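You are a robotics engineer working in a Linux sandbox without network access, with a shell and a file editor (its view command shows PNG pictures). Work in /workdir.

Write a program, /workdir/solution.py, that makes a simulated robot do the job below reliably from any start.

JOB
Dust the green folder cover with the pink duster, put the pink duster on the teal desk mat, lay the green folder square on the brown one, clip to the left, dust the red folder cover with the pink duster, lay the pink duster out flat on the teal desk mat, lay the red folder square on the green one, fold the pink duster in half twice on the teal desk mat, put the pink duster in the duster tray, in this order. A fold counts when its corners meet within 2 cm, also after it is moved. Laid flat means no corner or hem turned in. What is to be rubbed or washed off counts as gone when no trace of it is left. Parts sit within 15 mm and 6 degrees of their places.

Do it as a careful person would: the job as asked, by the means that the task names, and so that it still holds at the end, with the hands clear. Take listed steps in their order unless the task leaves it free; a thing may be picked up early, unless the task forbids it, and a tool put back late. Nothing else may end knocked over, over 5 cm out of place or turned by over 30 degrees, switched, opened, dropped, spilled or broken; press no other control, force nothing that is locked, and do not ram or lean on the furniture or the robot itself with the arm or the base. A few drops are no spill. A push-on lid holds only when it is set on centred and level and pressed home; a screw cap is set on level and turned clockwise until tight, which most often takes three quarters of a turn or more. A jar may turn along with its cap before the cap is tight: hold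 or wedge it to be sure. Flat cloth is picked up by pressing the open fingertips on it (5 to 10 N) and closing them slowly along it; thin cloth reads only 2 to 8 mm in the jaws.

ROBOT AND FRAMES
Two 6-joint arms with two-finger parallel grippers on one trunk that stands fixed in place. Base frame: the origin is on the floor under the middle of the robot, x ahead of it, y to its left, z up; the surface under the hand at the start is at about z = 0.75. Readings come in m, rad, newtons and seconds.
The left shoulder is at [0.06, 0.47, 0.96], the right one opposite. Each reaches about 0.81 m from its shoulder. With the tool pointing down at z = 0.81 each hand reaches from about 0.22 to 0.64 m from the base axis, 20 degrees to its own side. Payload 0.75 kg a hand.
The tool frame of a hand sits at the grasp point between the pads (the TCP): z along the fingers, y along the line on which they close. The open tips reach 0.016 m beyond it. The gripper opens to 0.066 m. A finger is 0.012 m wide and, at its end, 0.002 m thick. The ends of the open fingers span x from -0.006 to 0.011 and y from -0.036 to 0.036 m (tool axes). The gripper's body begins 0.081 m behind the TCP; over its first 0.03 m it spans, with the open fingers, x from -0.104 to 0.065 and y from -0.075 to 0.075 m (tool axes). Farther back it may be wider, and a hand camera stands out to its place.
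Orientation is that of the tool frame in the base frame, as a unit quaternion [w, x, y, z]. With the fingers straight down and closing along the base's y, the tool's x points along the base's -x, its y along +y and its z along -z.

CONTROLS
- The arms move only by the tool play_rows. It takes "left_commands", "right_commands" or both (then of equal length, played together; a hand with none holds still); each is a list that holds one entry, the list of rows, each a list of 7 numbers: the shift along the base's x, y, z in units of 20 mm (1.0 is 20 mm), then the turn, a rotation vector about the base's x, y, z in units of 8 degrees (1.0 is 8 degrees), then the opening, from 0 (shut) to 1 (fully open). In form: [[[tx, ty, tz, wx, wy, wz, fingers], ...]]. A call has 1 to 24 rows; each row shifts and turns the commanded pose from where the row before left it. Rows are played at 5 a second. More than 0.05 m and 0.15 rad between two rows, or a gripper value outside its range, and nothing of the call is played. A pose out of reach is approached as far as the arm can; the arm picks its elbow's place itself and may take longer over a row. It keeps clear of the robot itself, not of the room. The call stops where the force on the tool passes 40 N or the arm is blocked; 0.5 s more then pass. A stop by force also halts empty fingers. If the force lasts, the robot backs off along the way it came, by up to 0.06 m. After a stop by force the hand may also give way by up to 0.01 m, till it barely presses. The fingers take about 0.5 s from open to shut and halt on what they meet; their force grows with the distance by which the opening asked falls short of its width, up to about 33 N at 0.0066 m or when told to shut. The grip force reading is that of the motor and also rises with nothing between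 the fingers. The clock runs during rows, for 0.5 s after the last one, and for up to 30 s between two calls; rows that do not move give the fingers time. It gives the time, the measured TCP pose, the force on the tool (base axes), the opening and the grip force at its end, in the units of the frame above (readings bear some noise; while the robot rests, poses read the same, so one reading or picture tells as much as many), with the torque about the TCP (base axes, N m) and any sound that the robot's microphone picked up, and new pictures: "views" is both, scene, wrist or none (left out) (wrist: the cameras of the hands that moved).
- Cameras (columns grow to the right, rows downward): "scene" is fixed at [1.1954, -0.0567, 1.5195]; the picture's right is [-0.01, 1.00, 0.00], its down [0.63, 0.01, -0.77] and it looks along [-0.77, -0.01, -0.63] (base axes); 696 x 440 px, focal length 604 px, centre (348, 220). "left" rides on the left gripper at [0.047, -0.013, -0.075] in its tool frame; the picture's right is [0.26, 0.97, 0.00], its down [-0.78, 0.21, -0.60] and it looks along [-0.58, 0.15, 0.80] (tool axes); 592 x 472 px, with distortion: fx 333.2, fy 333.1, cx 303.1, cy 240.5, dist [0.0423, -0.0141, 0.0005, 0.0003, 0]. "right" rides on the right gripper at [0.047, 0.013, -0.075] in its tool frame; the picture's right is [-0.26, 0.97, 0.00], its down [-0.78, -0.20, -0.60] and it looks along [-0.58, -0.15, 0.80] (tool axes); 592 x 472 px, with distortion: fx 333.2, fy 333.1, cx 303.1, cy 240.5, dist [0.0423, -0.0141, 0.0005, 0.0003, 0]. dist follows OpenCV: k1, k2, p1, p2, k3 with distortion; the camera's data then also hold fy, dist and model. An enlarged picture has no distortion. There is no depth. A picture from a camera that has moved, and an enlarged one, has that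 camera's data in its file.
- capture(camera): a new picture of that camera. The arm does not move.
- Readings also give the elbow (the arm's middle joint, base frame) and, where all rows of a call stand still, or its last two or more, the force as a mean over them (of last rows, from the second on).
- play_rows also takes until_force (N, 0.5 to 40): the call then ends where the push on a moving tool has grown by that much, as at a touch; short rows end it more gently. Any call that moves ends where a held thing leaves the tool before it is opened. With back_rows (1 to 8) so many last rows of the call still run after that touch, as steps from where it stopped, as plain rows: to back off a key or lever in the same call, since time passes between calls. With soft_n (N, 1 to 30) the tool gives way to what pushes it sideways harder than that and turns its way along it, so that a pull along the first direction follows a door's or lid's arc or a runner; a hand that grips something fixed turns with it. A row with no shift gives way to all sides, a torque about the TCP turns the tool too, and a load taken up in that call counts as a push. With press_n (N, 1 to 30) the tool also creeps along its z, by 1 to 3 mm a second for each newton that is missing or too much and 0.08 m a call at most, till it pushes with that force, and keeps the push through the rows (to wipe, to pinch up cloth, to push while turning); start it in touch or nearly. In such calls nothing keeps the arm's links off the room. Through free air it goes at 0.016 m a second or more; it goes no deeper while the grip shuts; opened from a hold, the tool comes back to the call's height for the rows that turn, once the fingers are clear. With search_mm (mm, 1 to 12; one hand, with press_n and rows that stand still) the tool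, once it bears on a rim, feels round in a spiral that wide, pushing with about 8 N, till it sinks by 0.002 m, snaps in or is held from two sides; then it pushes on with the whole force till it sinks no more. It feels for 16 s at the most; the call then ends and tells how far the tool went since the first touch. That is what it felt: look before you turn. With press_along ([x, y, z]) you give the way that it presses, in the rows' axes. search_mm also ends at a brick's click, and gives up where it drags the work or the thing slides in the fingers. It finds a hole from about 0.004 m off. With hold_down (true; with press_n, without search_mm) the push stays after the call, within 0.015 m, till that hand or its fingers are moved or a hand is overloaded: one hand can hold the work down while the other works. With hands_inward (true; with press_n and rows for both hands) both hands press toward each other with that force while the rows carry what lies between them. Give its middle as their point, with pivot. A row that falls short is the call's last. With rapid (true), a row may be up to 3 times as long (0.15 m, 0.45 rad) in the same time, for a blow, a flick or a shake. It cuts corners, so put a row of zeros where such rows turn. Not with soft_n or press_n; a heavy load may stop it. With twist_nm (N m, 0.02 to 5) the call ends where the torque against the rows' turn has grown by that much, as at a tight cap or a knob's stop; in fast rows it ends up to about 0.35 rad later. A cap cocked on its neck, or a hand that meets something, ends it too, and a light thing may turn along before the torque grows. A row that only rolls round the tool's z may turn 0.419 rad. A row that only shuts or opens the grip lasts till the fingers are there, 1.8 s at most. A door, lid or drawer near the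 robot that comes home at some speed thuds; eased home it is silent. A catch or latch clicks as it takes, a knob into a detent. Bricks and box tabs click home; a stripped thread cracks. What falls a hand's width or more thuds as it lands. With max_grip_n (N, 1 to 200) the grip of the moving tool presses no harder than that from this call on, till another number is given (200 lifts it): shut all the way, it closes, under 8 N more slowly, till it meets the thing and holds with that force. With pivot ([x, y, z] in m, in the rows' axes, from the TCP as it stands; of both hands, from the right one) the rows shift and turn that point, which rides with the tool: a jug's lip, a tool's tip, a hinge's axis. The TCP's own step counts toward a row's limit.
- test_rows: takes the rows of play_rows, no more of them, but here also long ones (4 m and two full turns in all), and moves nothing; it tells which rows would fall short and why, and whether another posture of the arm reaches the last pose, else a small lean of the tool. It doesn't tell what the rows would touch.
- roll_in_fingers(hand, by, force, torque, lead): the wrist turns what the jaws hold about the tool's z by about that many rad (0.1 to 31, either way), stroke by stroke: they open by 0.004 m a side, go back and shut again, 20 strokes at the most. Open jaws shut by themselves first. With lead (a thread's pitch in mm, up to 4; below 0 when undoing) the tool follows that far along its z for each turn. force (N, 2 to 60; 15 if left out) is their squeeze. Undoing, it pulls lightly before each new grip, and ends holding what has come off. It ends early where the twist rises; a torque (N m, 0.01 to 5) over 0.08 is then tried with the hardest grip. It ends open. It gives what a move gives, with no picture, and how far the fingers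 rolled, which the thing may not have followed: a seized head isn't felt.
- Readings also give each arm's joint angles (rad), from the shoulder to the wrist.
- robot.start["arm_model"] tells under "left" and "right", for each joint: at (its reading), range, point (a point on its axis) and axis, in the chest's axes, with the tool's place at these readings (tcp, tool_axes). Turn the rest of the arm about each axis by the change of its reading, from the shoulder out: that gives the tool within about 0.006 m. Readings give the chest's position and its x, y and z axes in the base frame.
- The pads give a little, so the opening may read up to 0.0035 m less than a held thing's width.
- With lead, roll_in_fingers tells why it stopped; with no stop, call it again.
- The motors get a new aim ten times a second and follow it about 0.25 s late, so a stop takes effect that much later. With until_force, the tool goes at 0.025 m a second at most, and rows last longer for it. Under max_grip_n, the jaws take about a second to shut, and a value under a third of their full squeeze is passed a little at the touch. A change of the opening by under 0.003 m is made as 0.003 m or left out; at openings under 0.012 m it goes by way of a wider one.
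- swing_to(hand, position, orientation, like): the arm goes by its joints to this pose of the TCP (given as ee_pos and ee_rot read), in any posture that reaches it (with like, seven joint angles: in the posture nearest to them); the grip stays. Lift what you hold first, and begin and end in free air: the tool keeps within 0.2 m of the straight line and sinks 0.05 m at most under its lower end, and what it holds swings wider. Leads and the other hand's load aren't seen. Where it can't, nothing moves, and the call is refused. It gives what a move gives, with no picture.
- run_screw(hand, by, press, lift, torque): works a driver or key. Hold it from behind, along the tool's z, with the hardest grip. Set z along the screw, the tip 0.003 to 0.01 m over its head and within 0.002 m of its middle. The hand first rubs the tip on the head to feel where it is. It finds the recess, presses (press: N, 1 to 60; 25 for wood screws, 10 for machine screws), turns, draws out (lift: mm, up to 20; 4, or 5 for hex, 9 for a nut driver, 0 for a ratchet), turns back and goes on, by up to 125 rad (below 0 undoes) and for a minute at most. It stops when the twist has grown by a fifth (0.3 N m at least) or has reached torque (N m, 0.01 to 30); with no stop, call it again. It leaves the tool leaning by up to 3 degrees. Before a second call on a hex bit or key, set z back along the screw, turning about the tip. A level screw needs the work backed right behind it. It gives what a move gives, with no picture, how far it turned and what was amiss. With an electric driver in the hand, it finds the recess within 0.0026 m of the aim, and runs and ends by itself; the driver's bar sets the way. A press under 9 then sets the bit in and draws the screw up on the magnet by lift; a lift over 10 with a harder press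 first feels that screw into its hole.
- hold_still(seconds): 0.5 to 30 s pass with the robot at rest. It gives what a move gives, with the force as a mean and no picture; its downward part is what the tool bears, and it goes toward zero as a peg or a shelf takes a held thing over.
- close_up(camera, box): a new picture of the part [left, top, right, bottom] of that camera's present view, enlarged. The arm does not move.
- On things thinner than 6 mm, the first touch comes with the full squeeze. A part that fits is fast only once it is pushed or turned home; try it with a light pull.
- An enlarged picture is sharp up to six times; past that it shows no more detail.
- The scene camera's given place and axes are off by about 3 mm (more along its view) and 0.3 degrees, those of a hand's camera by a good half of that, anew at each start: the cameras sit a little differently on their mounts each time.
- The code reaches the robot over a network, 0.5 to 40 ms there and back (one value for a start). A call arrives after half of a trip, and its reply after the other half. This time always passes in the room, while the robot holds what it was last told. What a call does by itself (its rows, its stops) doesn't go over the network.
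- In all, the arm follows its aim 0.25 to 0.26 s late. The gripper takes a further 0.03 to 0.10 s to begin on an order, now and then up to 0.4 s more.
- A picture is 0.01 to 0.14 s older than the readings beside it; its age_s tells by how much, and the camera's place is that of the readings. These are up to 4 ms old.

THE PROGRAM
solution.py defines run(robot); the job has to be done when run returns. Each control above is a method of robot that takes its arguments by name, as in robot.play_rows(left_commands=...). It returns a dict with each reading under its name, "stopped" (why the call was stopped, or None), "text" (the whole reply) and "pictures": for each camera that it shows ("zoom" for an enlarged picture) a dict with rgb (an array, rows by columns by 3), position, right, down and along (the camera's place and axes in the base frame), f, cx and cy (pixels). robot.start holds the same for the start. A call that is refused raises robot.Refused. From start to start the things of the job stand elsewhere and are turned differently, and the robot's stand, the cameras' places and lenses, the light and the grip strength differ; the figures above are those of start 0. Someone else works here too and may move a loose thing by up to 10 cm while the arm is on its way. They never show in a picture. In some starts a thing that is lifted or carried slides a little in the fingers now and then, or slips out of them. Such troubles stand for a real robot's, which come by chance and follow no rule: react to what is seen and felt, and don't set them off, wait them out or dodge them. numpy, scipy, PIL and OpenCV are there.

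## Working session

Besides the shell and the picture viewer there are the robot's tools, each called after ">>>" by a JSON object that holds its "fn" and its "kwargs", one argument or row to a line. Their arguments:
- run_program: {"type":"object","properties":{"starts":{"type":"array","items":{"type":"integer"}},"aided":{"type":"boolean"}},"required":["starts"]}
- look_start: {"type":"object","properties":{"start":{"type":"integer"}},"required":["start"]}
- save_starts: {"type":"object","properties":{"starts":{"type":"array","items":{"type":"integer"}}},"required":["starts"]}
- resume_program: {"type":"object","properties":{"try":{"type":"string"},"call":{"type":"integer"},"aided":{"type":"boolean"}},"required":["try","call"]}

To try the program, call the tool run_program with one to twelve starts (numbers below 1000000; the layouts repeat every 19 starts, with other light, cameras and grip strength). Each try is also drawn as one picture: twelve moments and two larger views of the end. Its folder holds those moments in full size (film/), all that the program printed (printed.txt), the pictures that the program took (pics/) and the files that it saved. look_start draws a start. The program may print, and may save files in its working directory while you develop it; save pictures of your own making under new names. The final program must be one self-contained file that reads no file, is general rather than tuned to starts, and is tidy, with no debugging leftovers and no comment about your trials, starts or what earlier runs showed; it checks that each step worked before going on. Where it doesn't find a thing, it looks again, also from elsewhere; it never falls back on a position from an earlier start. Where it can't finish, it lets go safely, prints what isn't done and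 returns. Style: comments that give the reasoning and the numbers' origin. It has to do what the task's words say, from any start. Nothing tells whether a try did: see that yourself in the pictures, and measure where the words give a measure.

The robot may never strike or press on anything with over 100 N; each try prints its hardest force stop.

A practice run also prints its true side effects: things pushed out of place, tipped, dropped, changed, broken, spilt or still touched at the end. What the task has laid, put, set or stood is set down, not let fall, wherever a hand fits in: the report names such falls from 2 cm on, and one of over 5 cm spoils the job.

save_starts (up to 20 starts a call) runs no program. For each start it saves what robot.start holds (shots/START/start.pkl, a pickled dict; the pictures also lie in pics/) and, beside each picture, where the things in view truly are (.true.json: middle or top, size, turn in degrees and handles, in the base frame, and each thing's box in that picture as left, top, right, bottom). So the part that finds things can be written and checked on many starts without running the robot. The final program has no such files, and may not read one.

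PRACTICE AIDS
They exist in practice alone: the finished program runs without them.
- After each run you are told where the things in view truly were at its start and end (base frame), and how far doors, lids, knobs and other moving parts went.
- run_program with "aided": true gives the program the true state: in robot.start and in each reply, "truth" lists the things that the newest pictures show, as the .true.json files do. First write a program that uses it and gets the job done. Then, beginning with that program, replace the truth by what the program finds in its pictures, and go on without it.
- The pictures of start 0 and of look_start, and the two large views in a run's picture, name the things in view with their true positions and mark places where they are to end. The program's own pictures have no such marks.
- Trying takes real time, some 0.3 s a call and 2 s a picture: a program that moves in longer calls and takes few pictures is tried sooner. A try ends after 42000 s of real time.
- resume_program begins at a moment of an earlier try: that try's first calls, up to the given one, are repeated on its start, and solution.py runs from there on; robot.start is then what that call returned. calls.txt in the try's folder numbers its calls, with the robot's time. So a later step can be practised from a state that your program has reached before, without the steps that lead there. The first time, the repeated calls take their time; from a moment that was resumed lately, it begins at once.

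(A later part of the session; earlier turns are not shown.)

```bash
cd /workdir && cat dev/m_see.py dev/m_dbg.py
```

```text
# ----------------------------------------------------------------------------- seeing

# Sizes (length along x, width along y) and heights of the things of the job, in m.
TABLE_TOP, MAT_TOP, CLOTH_TOP = 0.750, 0.754, 0.759
MAT_SIZE, FOLDER_SIZE, TRAY_SIZE = (0.33, 0.37), (0.365, 0.233), (0.29, 0.225)
FOLDER_THICKNESS, TAB, TRAY_TOP = 0.014, 0.011, 0.785
MAT_COLOUR = vec(69, 117, 111)          # in neutral light
DESK = (0.12, 0.90, -0.90, 0.55)        # the part of the desk that is searched: x and y ranges


class Pose:
    """Where a flat thing lies: its middle, at the height of its top, and its turn about z."""

    def __init__(self, x, y, z, yaw):
        self.middle, self.yaw = vec(x, y, z), yaw
        self.axes = turn(Z, yaw)
        self.ahead, self.left = self.axes[:, 0], self.axes[:, 1]

    def at(self, ahead, left, up=0.0):
        return self.middle + self.axes @ vec(ahead, left, up)

    def local(self, point):
        return (point - self.middle) @ self.axes

    def moved(self, x, y, yaw=0.0, z=0.0):
        return Pose(*(self.middle + vec(x, y, z)), self.yaw + yaw)


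class View:
    """A picture with its camera; tells where points of the base frame lie in it."""

    def __init__(self, picture, gain=1.0, hand=None):
        self.hand = hand
        self.rgb = np.float32(picture["rgb"] * np.asarray(gain))
        self.position = np.array(picture["position"], float)
        self.axes = np.array([picture["right"], picture["down"], picture["along"]], float)
        self.focal = vec(picture["f"], picture.get("fy", picture["f"]))
        self.centre = vec(picture["cx"], picture["cy"])
        self.dist = np.array(picture.get("dist", np.zeros(5)), float)

    def corrected(self, rotation=np.eye(3), about=np.zeros(3), shift=np.zeros(3)):
        """The same picture from a camera turned about a point and shifted."""
        view = copy.copy(self)
        view.position = about + rotation @ (self.position - about) + shift
        view.axes = self.axes @ rotation.T
        return view

    def pixels(self, points):
        local = (np.asarray(points) - self.position) @ self.axes.T
        flat = local[..., :2] / np.maximum(local[..., 2:], 1e-3)
        square = np.minimum((flat**2).sum(-1, keepdims=True), 2.5)
        # The tangential terms shift a point by under half a pixel and are left out.
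        return flat * (1 + self.dist[0] * square + self.dist[1] * square**2) * self.focal + self.centre - 0.5

    def sample(self, image, points):
        """Values of a picture-sized array at the points; NaN outside the picture."""
        uv = self.pixels(points)
        return ndimage.map_coordinates(image, [uv[..., 1], uv[..., 0]], order=1, cval=np.nan, output=np.float32)

    def box(self, points, margin=6):
        uv = self.pixels(points)
        size = self.rgb.shape[1::-1]
        low = np.clip(uv.min(0) - margin, 0, np.subtract(size, 40))
        high = np.clip(uv.max(0) + margin, low + 40, size)
        return [int(v) for v in (*low, *high)]


def ramp(value, low, high):
    return np.clip((value - low) / (high - low), 0, 1)


def likeness(view, colour):
    """How much each pixel has the colour, 0 to 1. Ratios of channels stand up to exposure and shade;
    the limits lie midway between the ratios of the things that have to be told apart."""
    r, g, b = np.moveaxis(cv2.GaussianBlur(view.rgb, (0, 0), 0.8) + 8, -1, 0)
    green_red, green_blue = np.log(g / r), np.log(g / b)
    if colour == "teal":
        return ramp(green_red, 0.13, 0.36) * ramp(green_blue, 0.42, 0.28)
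    if colour == "green":
        return ramp(green_red, 0.20, 0.45) * ramp(green_blue, 0.22, 0.34)
    if colour == "red":
        return ramp(-green_red, 0.55, 0.75) * ramp(green_blue, 0.45, 0.30) * ramp(r, 45, 70)
    if colour == "brown":
        return ramp(-green_red, 0.14, 0.24) * ramp(-green_red, 0.75, 0.60) * ramp(green_blue, 0.22, 0.34) * ramp(r, 70, 95)
    pale = ramp(np.minimum(r, b), 72, 108) * ramp(green_red, 0.30, 0.15) * ramp(green_blue, 0.34, 0.22)
    return pale * ramp(-green_red, 0.05, 0.11) * ramp(green_blue, 0.10, 0.04) if colour == "pink" else pale


def colour_gain(view, mat):
    """Factors for red, green and blue that take out a camera's cast, from the rim of the mat."""
    rim = mat.middle + (MAT_OUTLINE[0] - 0.008 * MAT_OUTLINE[1]) @ mat.axes.T
    rim = rim[view.sample(likeness(view, "teal"), rim) > 0.8]
    if len(rim) < 10:
        return 1.0
    return MAT_COLOUR / [np.median(view.sample(view.rgb[..., channel], rim)) for channel in range(3)]


class Plan:
    """A level grid in the base frame, to look at a picture from above."""

    def __init__(self, pose, x0, x1, y0, y1, cell):
        self.cell = cell
        ahead, left = np.meshgrid(np.arange(x0, x1, cell), np.arange(y0, y1, cell), indexing="ij")
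        self.local = np.stack([ahead, left, np.zeros_like(left)], -1)
        self.points = pose.middle + self.local @ pose.axes.T

    @classmethod
    def of_desk(cls, height, cell=0.004):
        return cls(Pose(0, 0, height, 0), *DESK, cell)


def largest_patch(mask):
    labels, count = ndimage.label(mask)
    return labels == 1 + np.bincount(labels.ravel())[1:].argmax() if count else mask


def outline(corners, spacing=0.008):
    """Points along a counter-clockwise polygon, with their outward normals."""
    corners = np.array([(*corner, 0.0) for corner in corners])
    points, normals = [], []
    for a, b in zip(corners, np.roll(corners, -1, 0)):
        count = max(1, int(np.linalg.norm(b - a) / spacing))
        points += [a + (b - a) * (i + 0.5) / count for i in range(count)]
        normals += [np.cross(unit(b - a), Z)] * count
    return np.array(points), np.array(normals)


def rectangle(length, width):
    return [(length / 2, -width / 2), (length / 2, width / 2), (-length / 2, width / 2), (-length / 2, -width / 2)]


MAT_OUTLINE = outline(rectangle(*MAT_SIZE))
TRAY_OUTLINE = outline(rectangle(*TRAY_SIZE))
FOLDER_OUTLINE = outline(rectangle(*FOLDER_SIZE)[:3] + [
    (-FOLDER_SIZE[0] / 2, -FOLDER_SIZE[1] / 2 - TAB), (-0.008, -FOLDER_SIZE[1] / 2 - TAB), (0.002, -FOLDER_SIZE[1] / 2)])


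def silhouette(view, pose, shape, thickness, stretch=(0, 0)):
    """A thing's outline in the base frame; on sides that face the camera it runs along the thing's foot."""
    points, normals = pose.middle + shape[0] * (1 + vec(*stretch, 0)) @ pose.axes.T, shape[1] @ pose.axes.T
    return points - thickness * Z * (((view.position - points) * normals).sum(1, keepdims=True) > 0), normals


def edge_contrast(view, image, pose, shape, gap, thickness):
    """Mean of inside less outside along a thing's silhouette; it peaks at the thing's true pose."""
    points, normals = silhouette(view, pose, shape, thickness)
    offsets = gap * vec(0.2, 0.6, 1.0)[:, None, None] * normals
    values = view.sample(image, np.array([points - offsets, points + offsets]))
    return np.nan_to_num(values[0] - values[1]).mean()


def climb(score, start, steps, gaps):
    """Maximise score(parameters, gap) by pattern search; the steps shrink with the gap."""
    best = np.array(start, float)
    for gap in gaps:
        value = score(best, gap)
        for scale in (0.6, 0.3, 0.12):
            for _ in range(25):
                moves = np.diag(steps) * gap * scale
                trials = np.r_[best + moves, best - moves]
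                values = np.array([score(trial, gap) for trial in trials])
                # Moving along all rising axes at once gets along ridges that no single axis follows.
                slope = values[:len(best)] - values[len(best):]
                joint = best + slope / (np.abs(slope).max() + 1e-12) @ moves
                trials, values = np.r_[trials, [joint]], np.r_[values, score(joint, gap)]
                if values.max() <= value + 1e-6:
                    break
                best, value = trials[values.argmax()], values.max()
    return best, value


def fit_pose(view, image, guess, shape, thickness, gaps=(0.016, 0.008, 0.004)):
    def score(change, gap):
        return edge_contrast(view, image, guess.moved(*change), shape, gap, thickness)

    change, value = climb(score, np.zeros(3), (1, 1, 6), gaps)
    return guess.moved(*change), value


def search_pose(view, image, height, size, shape, thickness, turns=range(-45, 46, 3)):
    """Try the thing's outline all over the desk, then refine the best places."""
    plan = Plan.of_desk(height - thickness / 2)
    seen = view.sample(image, plan.points)
    known, seen = np.isfinite(seen).astype(np.float32), np.nan_to_num(seen)
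    found = []
    for yaw in np.radians(turns):
        window = Plan(Pose(0, 0, 0, -yaw), -0.24, 0.2401, -0.24, 0.2401, plan.cell).points
        outside = np.maximum(np.abs(window[..., 0]) - size[0] / 2, np.abs(window[..., 1]) - size[1] / 2)
        kernel = np.where(np.abs(outside) < 0.018, -np.sign(outside), 0).astype(np.float32)
        match = cv2.filter2D(seen - 0.5 * known, -1, kernel, borderType=cv2.BORDER_CONSTANT)
        found.append((match.max(), Pose(*plan.points.reshape(-1, 3)[match.argmax(), :2], height, yaw)))
    found.sort(key=lambda entry: -entry[0])
    return max((fit_pose(view, image, pose, shape, thickness) for _, pose in found[:3]), key=lambda entry: entry[1])


# The open fingers as the right hand's camera sees them (pixels); the left hand's are their mirror image.
FINGERS = ([(0, 285), (190, 192), (205, 225), (155, 472), (0, 472)], [(405, 128), (606, 135), (606, 472), (580, 472), (405, 170)])


def without_fingers(image, side):
    if side is None:
        return image
    mask = np.zeros(image.shape, np.uint8)
    for finger in map(np.array, FINGERS):
        cv2.fillPoly(mask, [(finger if side == RIGHT else (606, 0) + finger * (-1, 1)).astype(np.int32)], 1)
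    return np.where(cv2.dilate(mask, np.ones((25, 25), np.uint8)), np.nan, image)


def find_edges(image, view, points, normals, reach):
    """For each outline point, the pixel along its normal where the image falls off most steeply."""
    uv = view.pixels(points)
    along = view.pixels(points + 0.001 * np.cross(Z, normals)) - uv
    across = along[:, ::-1] * (1, -1) / (np.linalg.norm(along, axis=1, keepdims=True) + 1e-12)
    across *= np.sign((across * (view.pixels(points + 0.001 * normals) - uv)).sum(1, keepdims=True))
    steps = np.arange(-reach - 3, reach + 4.0)
    line = uv[:, None] + steps[None, :, None] * across[:, None]
    profile = ndimage.map_coordinates(image, [line[..., 1], line[..., 0]], order=1, cval=np.nan)
    fall = np.nan_to_num(sum(profile[:, i:i - 6] - profile[:, 6 - i:len(steps) - i] for i in range(3))) / 3
    steps = steps[3:-3]
    best = (fall - 0.002 * np.abs(steps)).argmax(1)
    found = (fall[np.arange(len(best)), best] > 0.45) & ((points - view.position) @ view.axes[2] > 0.03)
    weight = np.where(np.abs(steps - steps[best][:, None]) <= 2, np.maximum(fall - 0.3, 0), 0)
    offset = (weight * steps).sum(1) / (weight.sum(1) + 1e-9)
    return found, (uv + offset[:, None] * across)[found], across[found]


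def fit_edges(model, image, doubt, reaches):
    """Parameters that bring an outline onto the edges in a picture, and which of its points then lie on one.
    model(parameters) gives the view, the points and their normals; doubt is how far each parameter may be
    from zero, and settles what the edges leave open. The edges are sought within ever fewer pixels."""
    change = np.zeros(len(doubt))
    for reach in reaches:
        found, edges, across = find_edges(image, *model(change), reach)

        def misfit(change):
            view, points, _ = model(change)
            return np.r_[((view.pixels(points[found]) - edges) * across).sum(1) / 2, change / doubt]

        fit = optimize.least_squares(misfit, change, loss="soft_l1" if reach > 6 else "cauchy", x_scale=doubt)
        change = fit.x
    found[found] = np.abs(fit.fun[:-len(doubt)]) < 0.75
    return change, found


def fit_camera(view, image, mat, about, doubt):
    """Turn about a point and shift of a camera that make it see the mat where that is,
    and the number of outline points that agree."""
    def model(change):
        return view.corrected(turn(change[3:], 1), about, change[:3]), *silhouette(view, mat, MAT_OUTLINE, MAT_TOP - TABLE_TOP)

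    change, found = fit_edges(model, image, np.repeat(doubt, 3), (45, 30, 16, 8, 5, 4))
    return turn(change[3:], 1), change[:3], found.sum()


def refine_pose(view, image, pose, shape, thickness, tilt_doubt):
    """The pose from the edges alone, and the share of the outline that is seen. The size may be off by
    the percent that the camera's place makes of it, and the camera may be tilted by about tilt_doubt."""
    def model(change):
        tilted = view.corrected(turn(vec(*change[5:], 0), 1), view.position)
        return tilted, *silhouette(view, pose.moved(*change[:3]), shape, thickness, change[3:5])

    change, found = fit_edges(model, image, vec(0.03, 0.03, 0.1, 0.006, 0.006, tilt_doubt, tilt_doubt), (20, 12, 7, 4))
    return pose.moved(*change[:3]), found.mean()


def lit_face(view, image, pose, size):
    """The likeness of a thing without its shaded sides, which have two thirds of its top's brightness."""
    brightness = cv2.GaussianBlur(view.rgb, (0, 0), 0.8).max(-1)
    inside = Plan(pose, -0.4 * size[0], 0.4 * size[0], -0.4 * size[1], 0.4 * size[1], 0.01).points
    seen = view.sample(brightness, inside)[view.sample(image, inside) > 0.5]
    share = brightness / (np.median(seen) if len(seen) else 128)
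    return image * ramp(share, 0.66, 0.86) * ramp(share, 1.45, 1.25)


def spine_zone(view, pose):
    """The pixels around a folder's spine."""
    corners = [pose.at(u * FOLDER_SIZE[0] / 2, FOLDER_SIZE[1] / 2 + v, -w) for u in (-1, 1) for v in (-0.012, 0.03) for w in (0, FOLDER_THICKNESS)]
    hull = cv2.convexHull(np.clip(view.pixels(corners), -1e4, 1e4).astype(np.int32))
    return cv2.fillConvexPoly(np.zeros(view.rgb.shape[:2], np.uint8), hull, 1) > 0


def find_hem(view, image, point, outward, reach, thickness):
    """How far outward of the point the cloth ends, along 16 mm of its edge, and how clearly (0 to 1).
    The point is at the height of the cloth's top; an edge that faces the camera shows its foot."""
    point = point - thickness * Z * ((view.position - point) @ outward > 0)
    steps = np.arange(-reach - 0.004, reach + 0.004, 0.0005)
    grid = point + steps[:, None, None] * outward + np.linspace(-0.008, 0.008, 9)[:, None] * np.cross(Z, outward)
    fall = np.nan_to_num(np.correlate(view.sample(image, grid).mean(1), np.repeat([1, -1], 8) / 8))
    best = fall.argmax()
    return steps[best + 8] - 0.00025, fall[best]


def find_corner(view, image, guess, first, second, thickness=0.006, reach=0.03):
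    """The corner of the cloth whose edges face those two ways, or None if it is not near the guess."""
    corner, clarity = guess, []
    for outward, other, inset, within in ((first, second, reach + 0.005, reach), (second, first, 0.014, reach),
                                          (first, second, 0.014, 0.010), (second, first, 0.012, 0.006)):
        offset, fall = find_hem(view, image, corner - inset * other, outward, within, thickness)
        corner = corner + offset * outward
        clarity.append(fall)
    return corner if min(clarity[2:]) > 0.35 else None


import time, pickle, sys, traceback
from collections import namedtuple
Goal=namedtuple('Goal','hand tip')
np.set_printoptions(precision=4,suppress=True,linewidth=200)
LOG=[]; G={}
def note(*a):
    with open('trace.txt','a') as f: print(*[str(x).replace(', ',' ') for x in a],file=f)
def mm(v): return np.round(np.asarray(v)*1000).astype(int).tolist()
def aided(): return 'truth' in G['job'].desk.robot.start
def trace(h,l,options):
    s=h.side
    f=sys._getframe(2)
    while f.f_code.co_name in('to','by','play','steer','travel','go','rub_along'): f=f.f_back
    extra=(l['stopped'] or '')[:90]+' '.join(x.replace('approached as far as the arm can','')[:140] for x in l['text'].split('\n') if 'reach' in x or 'sound' in x or 'heard' in x)
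    q=l[s+'_joint angles']
    note(f"{sys._getframe(1).f_code.co_name=='settle' and 'SWING ' or ''}{f.f_code.co_name[:10]}:{f.f_lineno} t={l['time_s']:.1f} {s[0]} {mm(h.tip)} e={mm(h.tip-h.aim)} ln={np.degrees(np.arccos(np.clip(-h.rot[2,2],-1,1))):.0f} F={np.round(h.force).astype(int).tolist()} w={h.width*1000:.1f} g={l[s+'_grasp_force']:.0f} {'q4=%.1f'%q[4] if abs(q[4])>1.7 else ''} {extra}")
def keep(tag,view,things):
    """saves a view with the truth, for offline tests"""
    n=G['n']=G.get('n',0)+1; v=copy.copy(view); name=f'v{n:03d}_{tag.split()[0]}_{view.hand or "scene"}'
    cv2.imwrite(name+'.png',np.clip(view.rgb[...,::-1],0,255).astype('u1')); v.rgb=None
    pickle.dump(dict(view=v.__dict__,truth=things,mat=G['job'].desk.mat and G['job'].desk.mat.__dict__,hands={h.side:(h.tip,h.rot,h.width) for h in G['job'].hands}),open(name+'.pkl','wb'))
def truth_now(tag,at=None,half=.22):
    j=G['job']; at=at or j.desk.mat; save=tag.split()[0] in('laid','carried','lowered','strip','dragged','fold2','wall','end','slid','raised','square')
    if not(aided() or save): return {}
    r=j.desk.robot.close_up(camera='scene',box=j.desk.whole.box([at.at(u,v,w) for u in(-half,half) for v in(-half,half) for w in(0,.06)]))
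    G['things']=T={t['name']:t for t in r.get('truth',[]) if 'centre' in t}
    if save: keep(tag,View(r['pictures']['zoom'],j.desk.gain),T)
    if 'own_corners' in T.get('pink duster',{}): G['o']=np.array(T['pink duster']['own_corners'])
    if 'teal desk mat' in T and j.desk.mat is not None and at is j.desk.mat and 'bias' not in G: G['bias']=(j.desk.mat.middle-T['teal desk mat']['centre'])*[1,1,0]; note('# bias',mm(G['bias']))
    return T
def show_cloth(tag,T):
    if 'own_corners' in T.get('pink duster',{}):
        o=G['o']; t=T['pink duster']; g=max(np.linalg.norm((a-b)[:2]) for a in o for b in o)
        note('##',tag,mm(o),t['lies_open'],t['top_z'],f'gap={g*1000:.0f}' if g<.1 else '')
def log(tag,bites=(),at=None,wrist=False,cloth=False):
    j=G['job']
    for b in bites: note('# off',tag,b.hand.side,mm(b.hand.tip-b.tip),'w',round(b.hand.width*1000,1))
    if tag in('down','low','lifted','shut') and len(bites)>1: return
    T=truth_now(tag,at)
    for h in ([b.hand for b in bites] or [h for h in j.hands if h.holding] if wrist is True else wrist or []): keep(tag,h.view(),T)
    if at is None or cloth: show_cloth(tag,T)
    if at is not None and T:
        note('##',tag,*[f"{n[:5] if 'folder' in n else 'tray'}{mm(t['centre'])}{t['yaw']+90:.0f}/{t['tilt']}" for n,t in T.items() if 'yaw' in t and (n.endswith('folder') or 'duster tray' in n) and np.linalg.norm(np.array(t['centre'])[:2]-at.middle[:2])<.15])
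def note_corners(tag,corners,which,fresh=True):
    if fresh:
        T=truth_now(tag); show_cloth(tag.split()[0],T)
        if tag in('wrist','bottom'):
            for h in G['job'].hands: keep(tag,h.view(),T)
    if 'o' in G: note('# err',tag,*[None if c is None else mm((c-G['o'][k]-G.get('bias',0))[:2]) for c,k in zip(corners,which)])
    else: note('# at',tag,*[None if c is None else mm(c[:2]) for c in corners])
def note_find(desk,how,colour,pose,share):
    note('## find',how,colour,mm(pose.middle),round(np.degrees(pose.yaw),1),round(share,2))
def inspect(j,hand,corner,across):
    T=truth_now('inspect',Pose(*corner,0)); show_cloth('released',T); ahead=np.cross(across,Z); T['packet']=corner,across
    play(hand.path().to(at_height(corner-.03*ahead+.02*across,.87),pointing(azimuth(ahead)),JAW),views='wrist'); keep('inspectA',hand.view(),T)
def note_dust(dusty,before,after):
    note('# dust total med',round(np.nanmedian(dusty-after),3),'hidden',np.isnan(dusty-after).sum(),'low',[(i//6,i%6,int((dusty-after)[i]*1000)) for i in np.flatnonzero(dusty-after<.05).tolist()][:14],
         'changed',[(i//6,i%6,int((before-after)[i]*1000)) for i in np.flatnonzero(before-after>.012).tolist()][:14])
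def choose(steps,duster,folders): return steps
KEYS={(444,249):0,(444,271):1,(463,272):2,(436,216):3,(386,151):4,(399,188):5,(411,171):6,(458,252):7,(439,227):8,(451,164):9,(385,102):10,(504,257):11,(481,257):12,(499,256):13,(402,167):14,(439,226):15,(424,273):16,(491,262):17,(459,271):18}
def layout(robot):
    g=[t for t in robot.start['truth'] if t['name']=='green folder' and 'centre' in t][0]['centre']
    return min(KEYS.items(),key=lambda e:np.hypot(e[0][0]-g[0]*1000,e[0][1]-g[1]*1000))[1]
```

```bash
cd /workdir && sed -n 1,440p dev/m_job.py
```

```text
# ----------------------------------------------------------------------------- the desk

DUSTER_LENGTH, DUSTER_WIDTH = 0.270, 0.297      # along and across its stripes
SHAPES = {"teal": (MAT_SIZE, MAT_OUTLINE, 0.004), "pale": (TRAY_SIZE, TRAY_OUTLINE, 0.035)}
NAMES = {"teal": "desk mat", "pale": "tray"}
# The cover, which ends 22 mm short of the spine, as 10 by 6 patches of about 35 mm.
PATCHES = np.array([(u, v) for u in np.linspace(-0.164, 0.164, 10) for v in np.linspace(-0.093, 0.0775, 6)])


def level(v):
    return unit(v * vec(1, 1, 0))


def azimuth(v):
    return np.degrees(np.arctan2(v[1], v[0]))


def at_height(point, z):
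    return vec(point[0], point[1], z)


def park(*hands):
    """Take empty hands up and back over the robot's stand, where they hide nothing from the scene camera."""
    paths = [hand.path() for hand in hands]
    for path in paths:
        path.to(at_height(path.tip, max(path.tip[2], 0.90)))
        path.to(vec(np.clip(path.tip[0] - 0.08, 0.24, 0.40), (path.tip[1] + path.hand.park[1]) / 2, 1.0))
        path.to(path.hand.park, path.hand.park_rot, JAW)
    play(*paths)
    for hand in hands:
        hand.settle()


def locate(view, colour, height, near=None, tilt_doubt=1e-4):
    """Pose of a rigid thing in one picture and the share of its outline that is seen.
    It is sought at the place given, or else all over the desk."""
    size, shape, thickness = SHAPES.get(colour, (FOLDER_SIZE, FOLDER_OUTLINE, FOLDER_THICKNESS))
    image = without_fingers(likeness(view, colour), view.hand)
    if near is None:
        pose, _ = search_pose(view, image, height, size, shape, thickness)
    else:
        pose, _ = fit_pose(view, image, Pose(*near.middle[:2], height, near.yaw), shape, thickness)
    if colour == "pale":
        image, thickness = lit_face(view, image, pose, size), 0.0
    elif colour != "teal":
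        # A folder shows the edge of its top, except at the spine, which is coloured down to its foot.
        image, thickness = np.where(spine_zone(view, pose), image, lit_face(view, image, pose, size)), thickness * (shape[1][:, 1:2] > 0.9)
    pose, share = refine_pose(view, image, pose, shape, thickness, tilt_doubt)
    # Beyond the arms' reach there are other things of like colours.
    return pose, share * (pose.middle[0] < 0.70)


class Desk:
    """Finds the things of the job, with the scene camera and from the hands."""

    def __init__(self, robot, left, right):
        self.robot, self.left, self.right = robot, left, right
        self.gain, self.whole, self.mat = 1.0, View(robot.start["pictures"]["scene"]), None

    def look(self):
        return View(self.robot.capture(camera="scene")["pictures"]["scene"], self.gain)

    def look_at(self, pose, half=0.22):
        box = self.whole.box([pose.at(u, v) for u in (-half, half) for v in (-half, half)])
        return View(self.robot.close_up(camera="scene", box=box)["pictures"]["zoom"], self.gain)

    def from_scene(self, colour, height, near):
        pose, share = (near, 0.0) if near is None else locate(self.look_at(near), colour, height, near)
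        if share < 0.75:
            found, _ = locate(self.look(), colour, height)
            pose, share = max(locate(self.look_at(found), colour, height, found), (pose, share), key=lambda entry: entry[1])
        return pose, share

    def from_hand(self, colour, height, near):
        """From this far behind and above, a folder lies clear of the fingers in the hand's picture. The hand's
        turn is some degrees off there, which the mat's outline in the same picture puts right."""
        hand, side = (self.left, 1) if near.middle[1] > 0.05 else (self.right, -1)
        play(hand.path().to(vec(max(near.middle[0] - 0.22, 0.16), near.middle[1] - side * 0.09, 1.13), pointing(0, 5), JAW), views="wrist")
        view, tcp = hand.view(), hand.tcp
        park(hand)
        if self.mat and colour != "teal":
            rotation, shift, support = fit_camera(view, without_fingers(likeness(view, "teal"), hand.side), self.mat, tcp, (0.004, 0.06))
            view = view.corrected(rotation, tcp, shift) if support >= 20 else view
        return max((locate(view, colour, height, guess, 0.006) for guess in (near, None)), key=lambda entry: entry[1])

    def find(self, colour, height, near=None):
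        """The pose of the thing of that colour whose top is at that height. Where the scene camera does not
        show it well, a free hand looks: first where the thing is expected, then all along the desk."""
        looks = [(self.from_scene, near, 0.6)]
        if not (self.left.holding or self.right.holding):
            places = [near] * (near is not None) + [Pose(0.47, y, height, 0) for y in (0.25, -0.12, -0.5)]
            looks += [(self.from_hand, place, 0.5) for place in places]
        for look, place, enough in looks + [(self.from_scene, near, 0.45)]:
            pose, share = look(colour, height, place)
            note_find(self, look.__name__, colour, pose, share) #D
            if share > enough:
                return pose
        raise Failed(f"the {NAMES.get(colour, colour + ' folder')} was not found")

    def find_mat(self):
        first = self.mat is None
        self.mat = self.find("teal", MAT_TOP, self.mat)
        if first:
            self.gain = colour_gain(self.look_at(self.mat), self.mat)

    def has_moved(self, colour, pose):
        """Whether a thing, which a hand may now partly hide, has left the pose."""
        now, share = locate(self.look_at(pose), colour, pose.middle[2], pose)
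        note("# moved?", colour, mm(now.middle - pose.middle), round(share, 2)) #D
        return share < 0.2 or np.linalg.norm(now.middle - pose.middle) > 0.008

    def follow(self, colour, pose):
        """The pose of a thing that is now partly covered: the one given, unless it is clearly seen elsewhere."""
        if self.has_moved(colour, pose):
            now, share = self.from_scene(colour, pose.middle[2], pose)
            note_find(self, "follow", colour, now, share) #D
            if share > 0.33 and 0.012 < np.linalg.norm(now.middle - pose.middle) < 0.13:
                return now
        return pose

    def spine_offset(self, colour, pose):
        """How far a covered folder's spine shows to the left of where it was."""
        view = self.look_at(pose)
        image = likeness(view, colour)
        found = [find_hem(view, image, pose.at(u, FOLDER_SIZE[1] / 2), pose.left, 0.04, FOLDER_THICKNESS) for u in (-0.12, 0, 0.12)]
        offsets = [offset for offset, clarity in found if clarity > 0.35]
        return np.median(offsets) if len(offsets) > 1 else 0.0

    def greyness(self, colour, cover):
        """For each patch of a cover, its weakest colour channel over its strongest; NaN where it is hidden.
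        Dust adds 0.1 to 0.2, and the camera's grain up to 0.01."""
        view = self.look_at(cover)
        keep("cover", view, dict(cover=cover.__dict__)) #D
        spots = Plan(Pose(0, 0, 0, 0), -0.010, 0.0101, -0.010, 0.0101, 0.002).points.reshape(-1, 3)
        points = cover.middle + (np.c_[PATCHES, np.zeros(len(PATCHES))][:, None] + spots) @ cover.axes.T
        colours = np.array([np.median(view.sample(view.rgb[..., channel], points), axis=1) for channel in range(3)])
        seen = np.median(view.sample(likeness(view, colour), points), axis=1) > 0.3
        return np.where(seen, colours.min(0) / (colours.max(0) + 1e-6), np.nan)

    def duster_outline(self):
        """Corners of the duster's silhouette: near left, near right, far right, far left.
        Also the share of the area between them that the cloth fills."""
        mat = self.mat
        view = self.look_at(mat, 0.30)
        image, plan = likeness(view, "pale"), Plan(mat.moved(0, 0, z=CLOTH_TOP - MAT_TOP), -0.3, 0.3, -0.32, 0.32, 0.002)
        labels, count = ndimage.label(ndimage.binary_opening(view.sample(image, plan.points) > 0.5, iterations=2))
        on_mat = (np.abs(plan.local[..., :2]) < vec(*MAT_SIZE) / 2).all(-1)
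        weight = np.bincount(labels.ravel(), (np.nan_to_num(view.sample(likeness(view, "pink"), plan.points)) + on_mat).ravel())
        if not count or weight[1:].max() < 800:
            raise Failed("the duster is not on the mat")
        points = plan.points[labels == 1 + weight[1:].argmax()]
        angle = np.radians((cv2.minAreaRect(np.float32(points[:, :2]))[2] + 45) % 90 - 45)
        ahead, left = turn(Z, angle).T[:2]
        corners = []
        for u, v in ((-1, 1), (-1, -1), (1, -1), (1, 1)):
            rough = points[(points @ (u * ahead + v * left)).argmax()]
            fine = find_corner(view, image, rough, u * ahead, v * left, reach=0.015)
            corners.append(rough if fine is None else fine)
        corners = np.array(corners)
        return corners, len(points) * plan.cell**2 / (cv2.contourArea(np.float32(corners[:, :2])) + 1e-6)

    def strip_corner(self, guess, first, second):
        """A corner of the silhouette of the duster folded once, which is two layers high."""
        view = self.look_at(Pose(*guess, 0), 0.10)
        return find_corner(view, likeness(view, "pale"), at_height(guess, MAT_TOP + 0.012), first, second, 0.011)


def shortfall(corners):
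    """By how much the shortest side or diagonal falls short of that of the duster lying flat."""
    diagonal = np.hypot(DUSTER_LENGTH, DUSTER_WIDTH)
    flat = {(0, 1): DUSTER_WIDTH, (2, 3): DUSTER_WIDTH, (1, 2): DUSTER_LENGTH, (0, 3): DUSTER_LENGTH, (0, 2): diagonal, (1, 3): diagonal}
    return max(length - np.linalg.norm(corners[a] - corners[b]) for (a, b), length in flat.items())


# ----------------------------------------------------------------------------- the duster

INSET = 0.020                   # the corners are held this far in from the side hems
SPAN = DUSTER_WIDTH - 2 * INSET
BITE = 0.023                    # how much of a single hem goes into the jaws
GRIP_FORCE = 28
PRE = -0.014
D2, E2, LEAN2, FOLLOW2, TURN2, PRESS2 = 0.036, 0.065, 16, 1.8, 22, 7
D4, E4, LEAN4, FOLLOW4, PRESS4, DRAG_Z = 0.042, 0.065, 16, 1.4, 6, 0.83
AIM2 = -0.003, 0.002


class Bite:
    """A pinch at an edge of the duster: one finger stands on the mat outside the edge, the other on the
    cloth. Closing turns the edge up between the jaws, which then hold it by its faces."""

    def __init__(self, hand, edge, inward, yaw, depth, gap, lean):
        self.hand, self.inward, self.opening, self.landed = hand, inward, depth + gap, None
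        half_rise = self.opening / 2 * np.sin(np.radians(lean))
        self.tip = at_height(edge + inward * (depth - self.opening / 2), MAT_TOP + half_rise + 0.001)
        rot = pointing(yaw, lean, azimuth(inward))
        # Any further lean that the reach needs is about the closing line, so that both tips stay down.
        self.rot = hand.within_reach(self.tip + 0.02 * Z, rot, rot[:, 1], 0.013)
        if self.rot[2, 2] > -0.68:
            self.rot = hand.within_reach(self.tip, hand.within_reach(self.tip, rot, margin=-0.01), rot[:, 1], 0.01)


def hover(bites):
    play(*[b.hand.path().to(b.tip + vec(-0.02, 0, 0.19), b.rot, JAW).to(b.tip + 0.11 * Z, b.rot, step=0.025) for b in bites], views="wrist")


def pinch(bites, press, follow=0.0):
    """Carry out the bites and lift a little. follow is how far the hand is sent inward as it closes, in half
    openings: a little over 1, as the arm gives, keeps the inner finger still, so that it drags no layer along."""
    play(*[b.hand.path().to(b.tip + 0.05 * Z, b.rot, b.opening, step=0.025) for b in bites])
    log("low", bites, wrist=True) #D
    steer(*[(b.hand, b.tip + 0.022 * Z, b.rot) for b in bites])
    steer(*[(b.hand, b.tip + 0.003 * Z, b.rot) for b in bites], step=0.008)
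    for bite in bites:
        bite.landed = bite.hand.tip
    log("down", bites) #D
    paths = [b.hand.path().to(rows=4).by(b.inward * follow * b.opening / 2, grip=0, rows=4).to(rows=3) for b in bites]
    play(*paths, press_n=press, press_along=[0, 0, -1], max_grip_n=GRIP_FORCE)
    log("shut", bites) #D
    for bite in bites:
        # The push has left the aim about 8 mm under the tips, wherever it was before.
        bite.hand.aim = at_height(bite.hand.aim, bite.hand.tip[2] - 0.008)
    play(*[b.hand.path().to(b.hand.tip + 0.045 * Z + 0.012 * b.inward, step=0.015) for b in bites], views="wrist")
    log("lifted", bites) #D


def let_go(hands, outward, opening):
    """Open so that the inner finger stays put and the turned-up edge falls flat, then rise."""
    for hand in hands:
        hand.holding = False
    play(*[hand.path().by(outward * opening / 2, grip=opening, rows=4).by(0.09 * Z, step=0.025) for hand in hands])


def put_back(bites):
    steer(*[(b.hand, at_height(b.hand.tip - 0.012 * b.inward, b.tip[2] + 0.010), b.rot) for b in bites])
    let_go([b.hand for b in bites], -bites[0].inward, bites[0].opening)
    park(*[b.hand for b in bites])


class Duster:
    """Everything that is done with the duster."""

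    def __init__(self, desk):
        self.desk = desk
        self.left, self.right = self.hands = desk.left, desk.right
        self.held = {}          # for each hand on the hem, its orientation with the hem along y
        self.dusty = {}         # for each cover, its greyness before it was wiped
        self.packet = None      # the corner where the folded duster's hems meet, and the way from there to its fold

    def calibrate(self, hand):
        """Correct the hand's readings by where its camera sees the mat's outline."""
        view = hand.view()
        doubt = (0.002, 0.015) if hand.calibrated else (0.004, 0.06)
        image = without_fingers(likeness(view, "teal"), hand.side)
        rotation, shift, support = fit_camera(view, image, self.desk.mat, hand.tcp, doubt)
        note("# cal", hand.side, support, mm(shift), np.degrees(Rotation.from_matrix(rotation).as_rotvec()).round(1)) #D
        if support >= 25:
            hand.correct(rotation, shift)
            if not hand.calibrated:
                hand.calibrated, hand.gain = True, colour_gain(hand.view(), self.desk.mat)

    def corner_bites(self, corners, depth, lean):
        left = level(corners[0] - corners[1])
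        ahead = np.cross(left, Z)
        return [Bite(hand, corner - side * INSET * left, ahead, azimuth(ahead) - side * 90, depth, 0.009, lean)
                for hand, corner, side in zip(self.hands, corners, (1, -1))]

    def corners_from_hands(self, guesses, reach):
        """The left and right near corners of the cloth on the mat, each as the hand over it sees it."""
        left = level(guesses[0] - guesses[1])
        views = [hand.view() for hand in self.hands]
        return [find_corner(view, likeness(view, "pale"), guess, -np.cross(left, Z), side * left, reach=reach)
                for view, guess, side in zip(views, guesses, (1, -1))]

    def take_near_corners(self):
        """Take the duster by its two near corners, one in each hand. Where it lies folded once, the hands
        lean less, so that the outer fingers pass over the lower layer and take the top one alone."""
        for attempt in range(6):
            self.desk.find_mat()
            corners, _ = self.desk.duster_outline()
            note_corners("scene", corners, range(4)) #D
            doubled = max(np.linalg.norm(corners[:2] - corners[:1:-1], axis=1)) < 0.7 * DUSTER_LENGTH
            lean = 5 - attempt % 3 * 2 if doubled else 9
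            hover(self.corner_bites(corners, BITE, lean))
            if self.desk.has_moved("teal", self.desk.mat) and attempt < 2:
                park(*self.hands)
                continue
            for hand in self.hands:
                self.calibrate(hand)
            seen = self.corners_from_hands(corners, 0.02)
            note_corners("wrist", seen, (0, 1)) #D
            if attempt < 2 and all(corner is None for corner in seen):
                park(*self.hands)
                continue
            near_left, near_right = (old if new is None else new for old, new in zip(corners, seen))
            near_left = near_left + doubled * PRE * level(near_left - near_right)
            bites = self.corner_bites([near_left, near_right], BITE + 0.002 * (attempt % 3), lean)
            pinch(bites, 6 + attempt / 2)
            if all(EMPTY < hand.width < (0.0036 if doubled else JAW) for hand in self.hands):
                for bite in bites:
                    bite.hand.holding = True
                    self.held[bite.hand] = turn(Z, -np.radians(azimuth(bite.inward))) @ bite.rot
                return
            put_back(bites)
        raise Failed("the duster's corners could not be picked up")

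    def hem_ends(self, hem):
        """The hands' places for the held hem to lie taut across that pose."""
        return [(hand, hem.at(0, side * (SPAN / 2 + 0.002), 0.003), hem.axes @ self.held[hand])
                for hand, side in zip(self.hands, (1, -1))]

    def lay_down(self):
        """The free hem lands first; the hands come back and down on an arc that keeps the cloth taut and
        drags it by 2 cm, so that no hem stays turned under."""
        mat = self.desk.mat
        ends, ahead, length = self.hem_ends(Pose(*mat.at(-0.145 + BITE, 0), mat.yaw)), mat.ahead, DUSTER_LENGTH - BITE
        travel(ends, [ahead * (length + 0.032) + Z * (length + 0.05)], 0.04)
        arc = [(1.0, 1.0), (0.46, 0.69), (0.18, 0.37), (0.04, 0.145)]
        travel(ends, [ahead * (length + 0.032) + Z * (length + 0.025)] + [ahead * (out * length + 0.012) + Z * up * length for out, up in arc])
        steer(*[(hand, tip + 0.008 * Z, rot) for hand, tip, rot in ends])
        let_go(self.hands, -ahead, BITE + 0.009)
        park(*self.hands)

    def lay_by_corner(self, hand):
        """Lay down the duster that hangs from one hand only: drawn along the mat's diagonal, it opens out."""
        mat, side = self.desk.mat, 1 if hand is self.left else -1
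        end, rot = mat.at(-0.145 + BITE, side * SPAN / 2), mat.axes @ self.held[hand]
        inward = level(mat.at(DUSTER_LENGTH, -side * DUSTER_WIDTH) - mat.middle)
        travel([(hand, end, rot)], [inward * out + Z * up for out, up in ((0.22, 0.38), (0.22, 0.32), (0.08, 0.20), (0.01, 0.08), (0.0, 0.03))], 0.03)
        steer((hand, end + 0.011 * Z, rot))
        let_go([hand], -mat.ahead, BITE + 0.009)
        park(hand)

    def set_down(self):
        """Lay the duster on the mat, by as many corners as are still in the fingers."""
        for hand in self.hands:
            hand.holding &= hand.width > EMPTY
        holders = [hand for hand in self.hands if hand.holding]
        if holders:
            play(*[hand.path().to(at_height(hand.aim, max(hand.aim[2], 0.95)), step=0.03) for hand in self.hands])
        if len(holders) == 2:
            self.lay_down()
        elif holders:
            park(*[hand for hand in self.hands if not hand.holding])
            self.lay_by_corner(*holders)

    def lies_flat(self):
        corners, filled = self.desk.duster_outline()
        note_corners(f"laid short={shortfall(corners) * 1000:.0f} filled={filled:.2f}", corners, range(4)) #D
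        # The least that can turn in, a corner's tip, shortens a diagonal by 19 mm.
        return shortfall(corners) < 0.014 and filled > 0.95

    def lay_flat(self):
        for _ in range(4):
            if not self.left.holding:
                self.take_near_corners()
            self.lay_down()
            if self.lies_flat():
                return
        raise Failed("the duster does not lie flat")

    # -- dusting

    # The fingertip keeps to this part of a cover, where the folder is supported and cannot tip.
    # The cloth under it cleans about 4 cm to each side, given some 7 cm of rubbing.
    WIPE_LOW, WIPE_HIGH = vec(-0.154, -0.081), vec(0.154, 0.077)

    def whole_cover(self):
        """Strokes over all of a cover: lanes, then round the rim, with a scrub at each corner."""
        (near, right), (far, left) = self.WIPE_LOW, self.WIPE_HIGH
        lanes = [[(near, v), (far, v)][::(-1) ** (i + 1)] for i, v in enumerate(np.linspace(left, right, 7))]
        rim = [vec(near, right), vec(far, right), vec(far, left), vec(near, left), vec(near, right)]
        return lanes + [self.scrub(corner) for corner in rim]

    def scrub(self, spot):
        """Twice round a small square that holds the spot."""
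        middle = np.clip(spot, self.WIPE_LOW + 0.02, self.WIPE_HIGH - 0.02)
        out = 0.02 * np.sign(middle)
        return [middle + out * signs for signs in [(1, 1), (-1, 1), (1, -1)] * 2 + [(1, 1)]]

    def hold_aside(self):
        """Hang the duster over the robot's stand, where it hides nothing from the scene camera."""
        travel([(hand, hand.aim, hand.aim_rot) for hand in self.hands], [0.10 * Z], 0.03)
        travel(self.hem_ends(Pose(0.38, 0, 1.12, 0)), [0 * Z, vec(-0.20, 0, 0.04)], 0.04)

    def rub_along(self, tips, step=MAX_SHIFT):
        """The left hand goes through these places. The right one keeps its corner, so that the duster can be
        spread again, and trails behind it, leaning away, with the hem as slack as its reach allows."""
        paths = [hand.path() for hand in self.hands]
        for tip in tips:
            home = at_height(SHOULDER[RIGHT] - tip, 0)
            trailing = tip + np.clip(np.linalg.norm(home) - 0.785, 0.212, 0.245) * unit(home) + 0.07 * Z
            trailing[0] = max(trailing[0], 0.24)
            in_step((paths[0], tip, pointing(-90)), (paths[1], trailing, pointing(90, 35, 60)), step=step)
        play(*paths)

    def rub(self, cover, strokes, force, has_moved):
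        """Carry out the strokes while the cover stays put; returns those that remain.
        The arm gives 1 mm for each newton, and its true height is some millimetres off, differently from
        place to place. So the push that is read after each stroke corrects the heights around its end.
        The joints' friction holds the hand up while it goes down or outward, and down while it comes back;
        it reads as 3, 1.5 and -4 N."""
        self.rub_along([cover.at(-0.10, 0.03, 0.26), cover.at(-0.10, 0.03, 0.20), cover.at(0, 0.03, 0.06), cover.at(0.03, 0.03, 0.025)], 0.04)
        if has_moved():
            return strokes
        here, corrections = vec(0.05, 0.03), []
        self.rub_along([cover.at(*here, -0.002)], 0.012)
        touch = np.clip(0.0009 * (self.left.force[2] - 3 - force), -0.006, 0.012)

        def height(spot):
            return touch + np.clip(sum(change * np.exp(-((spot - at)**2).sum() / 0.2**2) for at, change in corrections), -0.009, 0.006)

        for index, stroke in enumerate(strokes):
            for _ in range(3):
                tips = []
                for there in np.array(stroke):
                    way = cover.at(*there) - cover.at(*here)
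                    outward = level(cover.at(*here) - SHOULDER[LEFT]) @ way / (np.linalg.norm(way) + 1e-9)
                    tips += [cover.at(*spot, height(spot) - 0.002 * outward) for spot in (here, there)]
                    here = there
                self.rub_along(tips)
                push = self.left.force[2] + 1.25 - 2.75 * outward
                note("# push", index, round(push, 1), round(height(here) * 1000, 1)) #D
                corrections.append((here, np.clip(0.0005 * (push - force), -0.003, 0.003)))
                if push > 1.5:
                    break
            if has_moved():
                return strokes[index:]
        return []

    def wipe(self, colour, cover, strokes, force):
        """Carry out the strokes, wherever the cover is moved to meanwhile; returns where it then lies."""
        watchful = True
        for _ in range(5):
            strokes = self.rub(cover, strokes, force, lambda: watchful and self.desk.has_moved(colour, cover))
            self.hold_aside()
            was, cover = cover, self.desk.find(colour, cover.middle[2], cover)
            log("wiped", at=cover) #D
            if not strokes:
```

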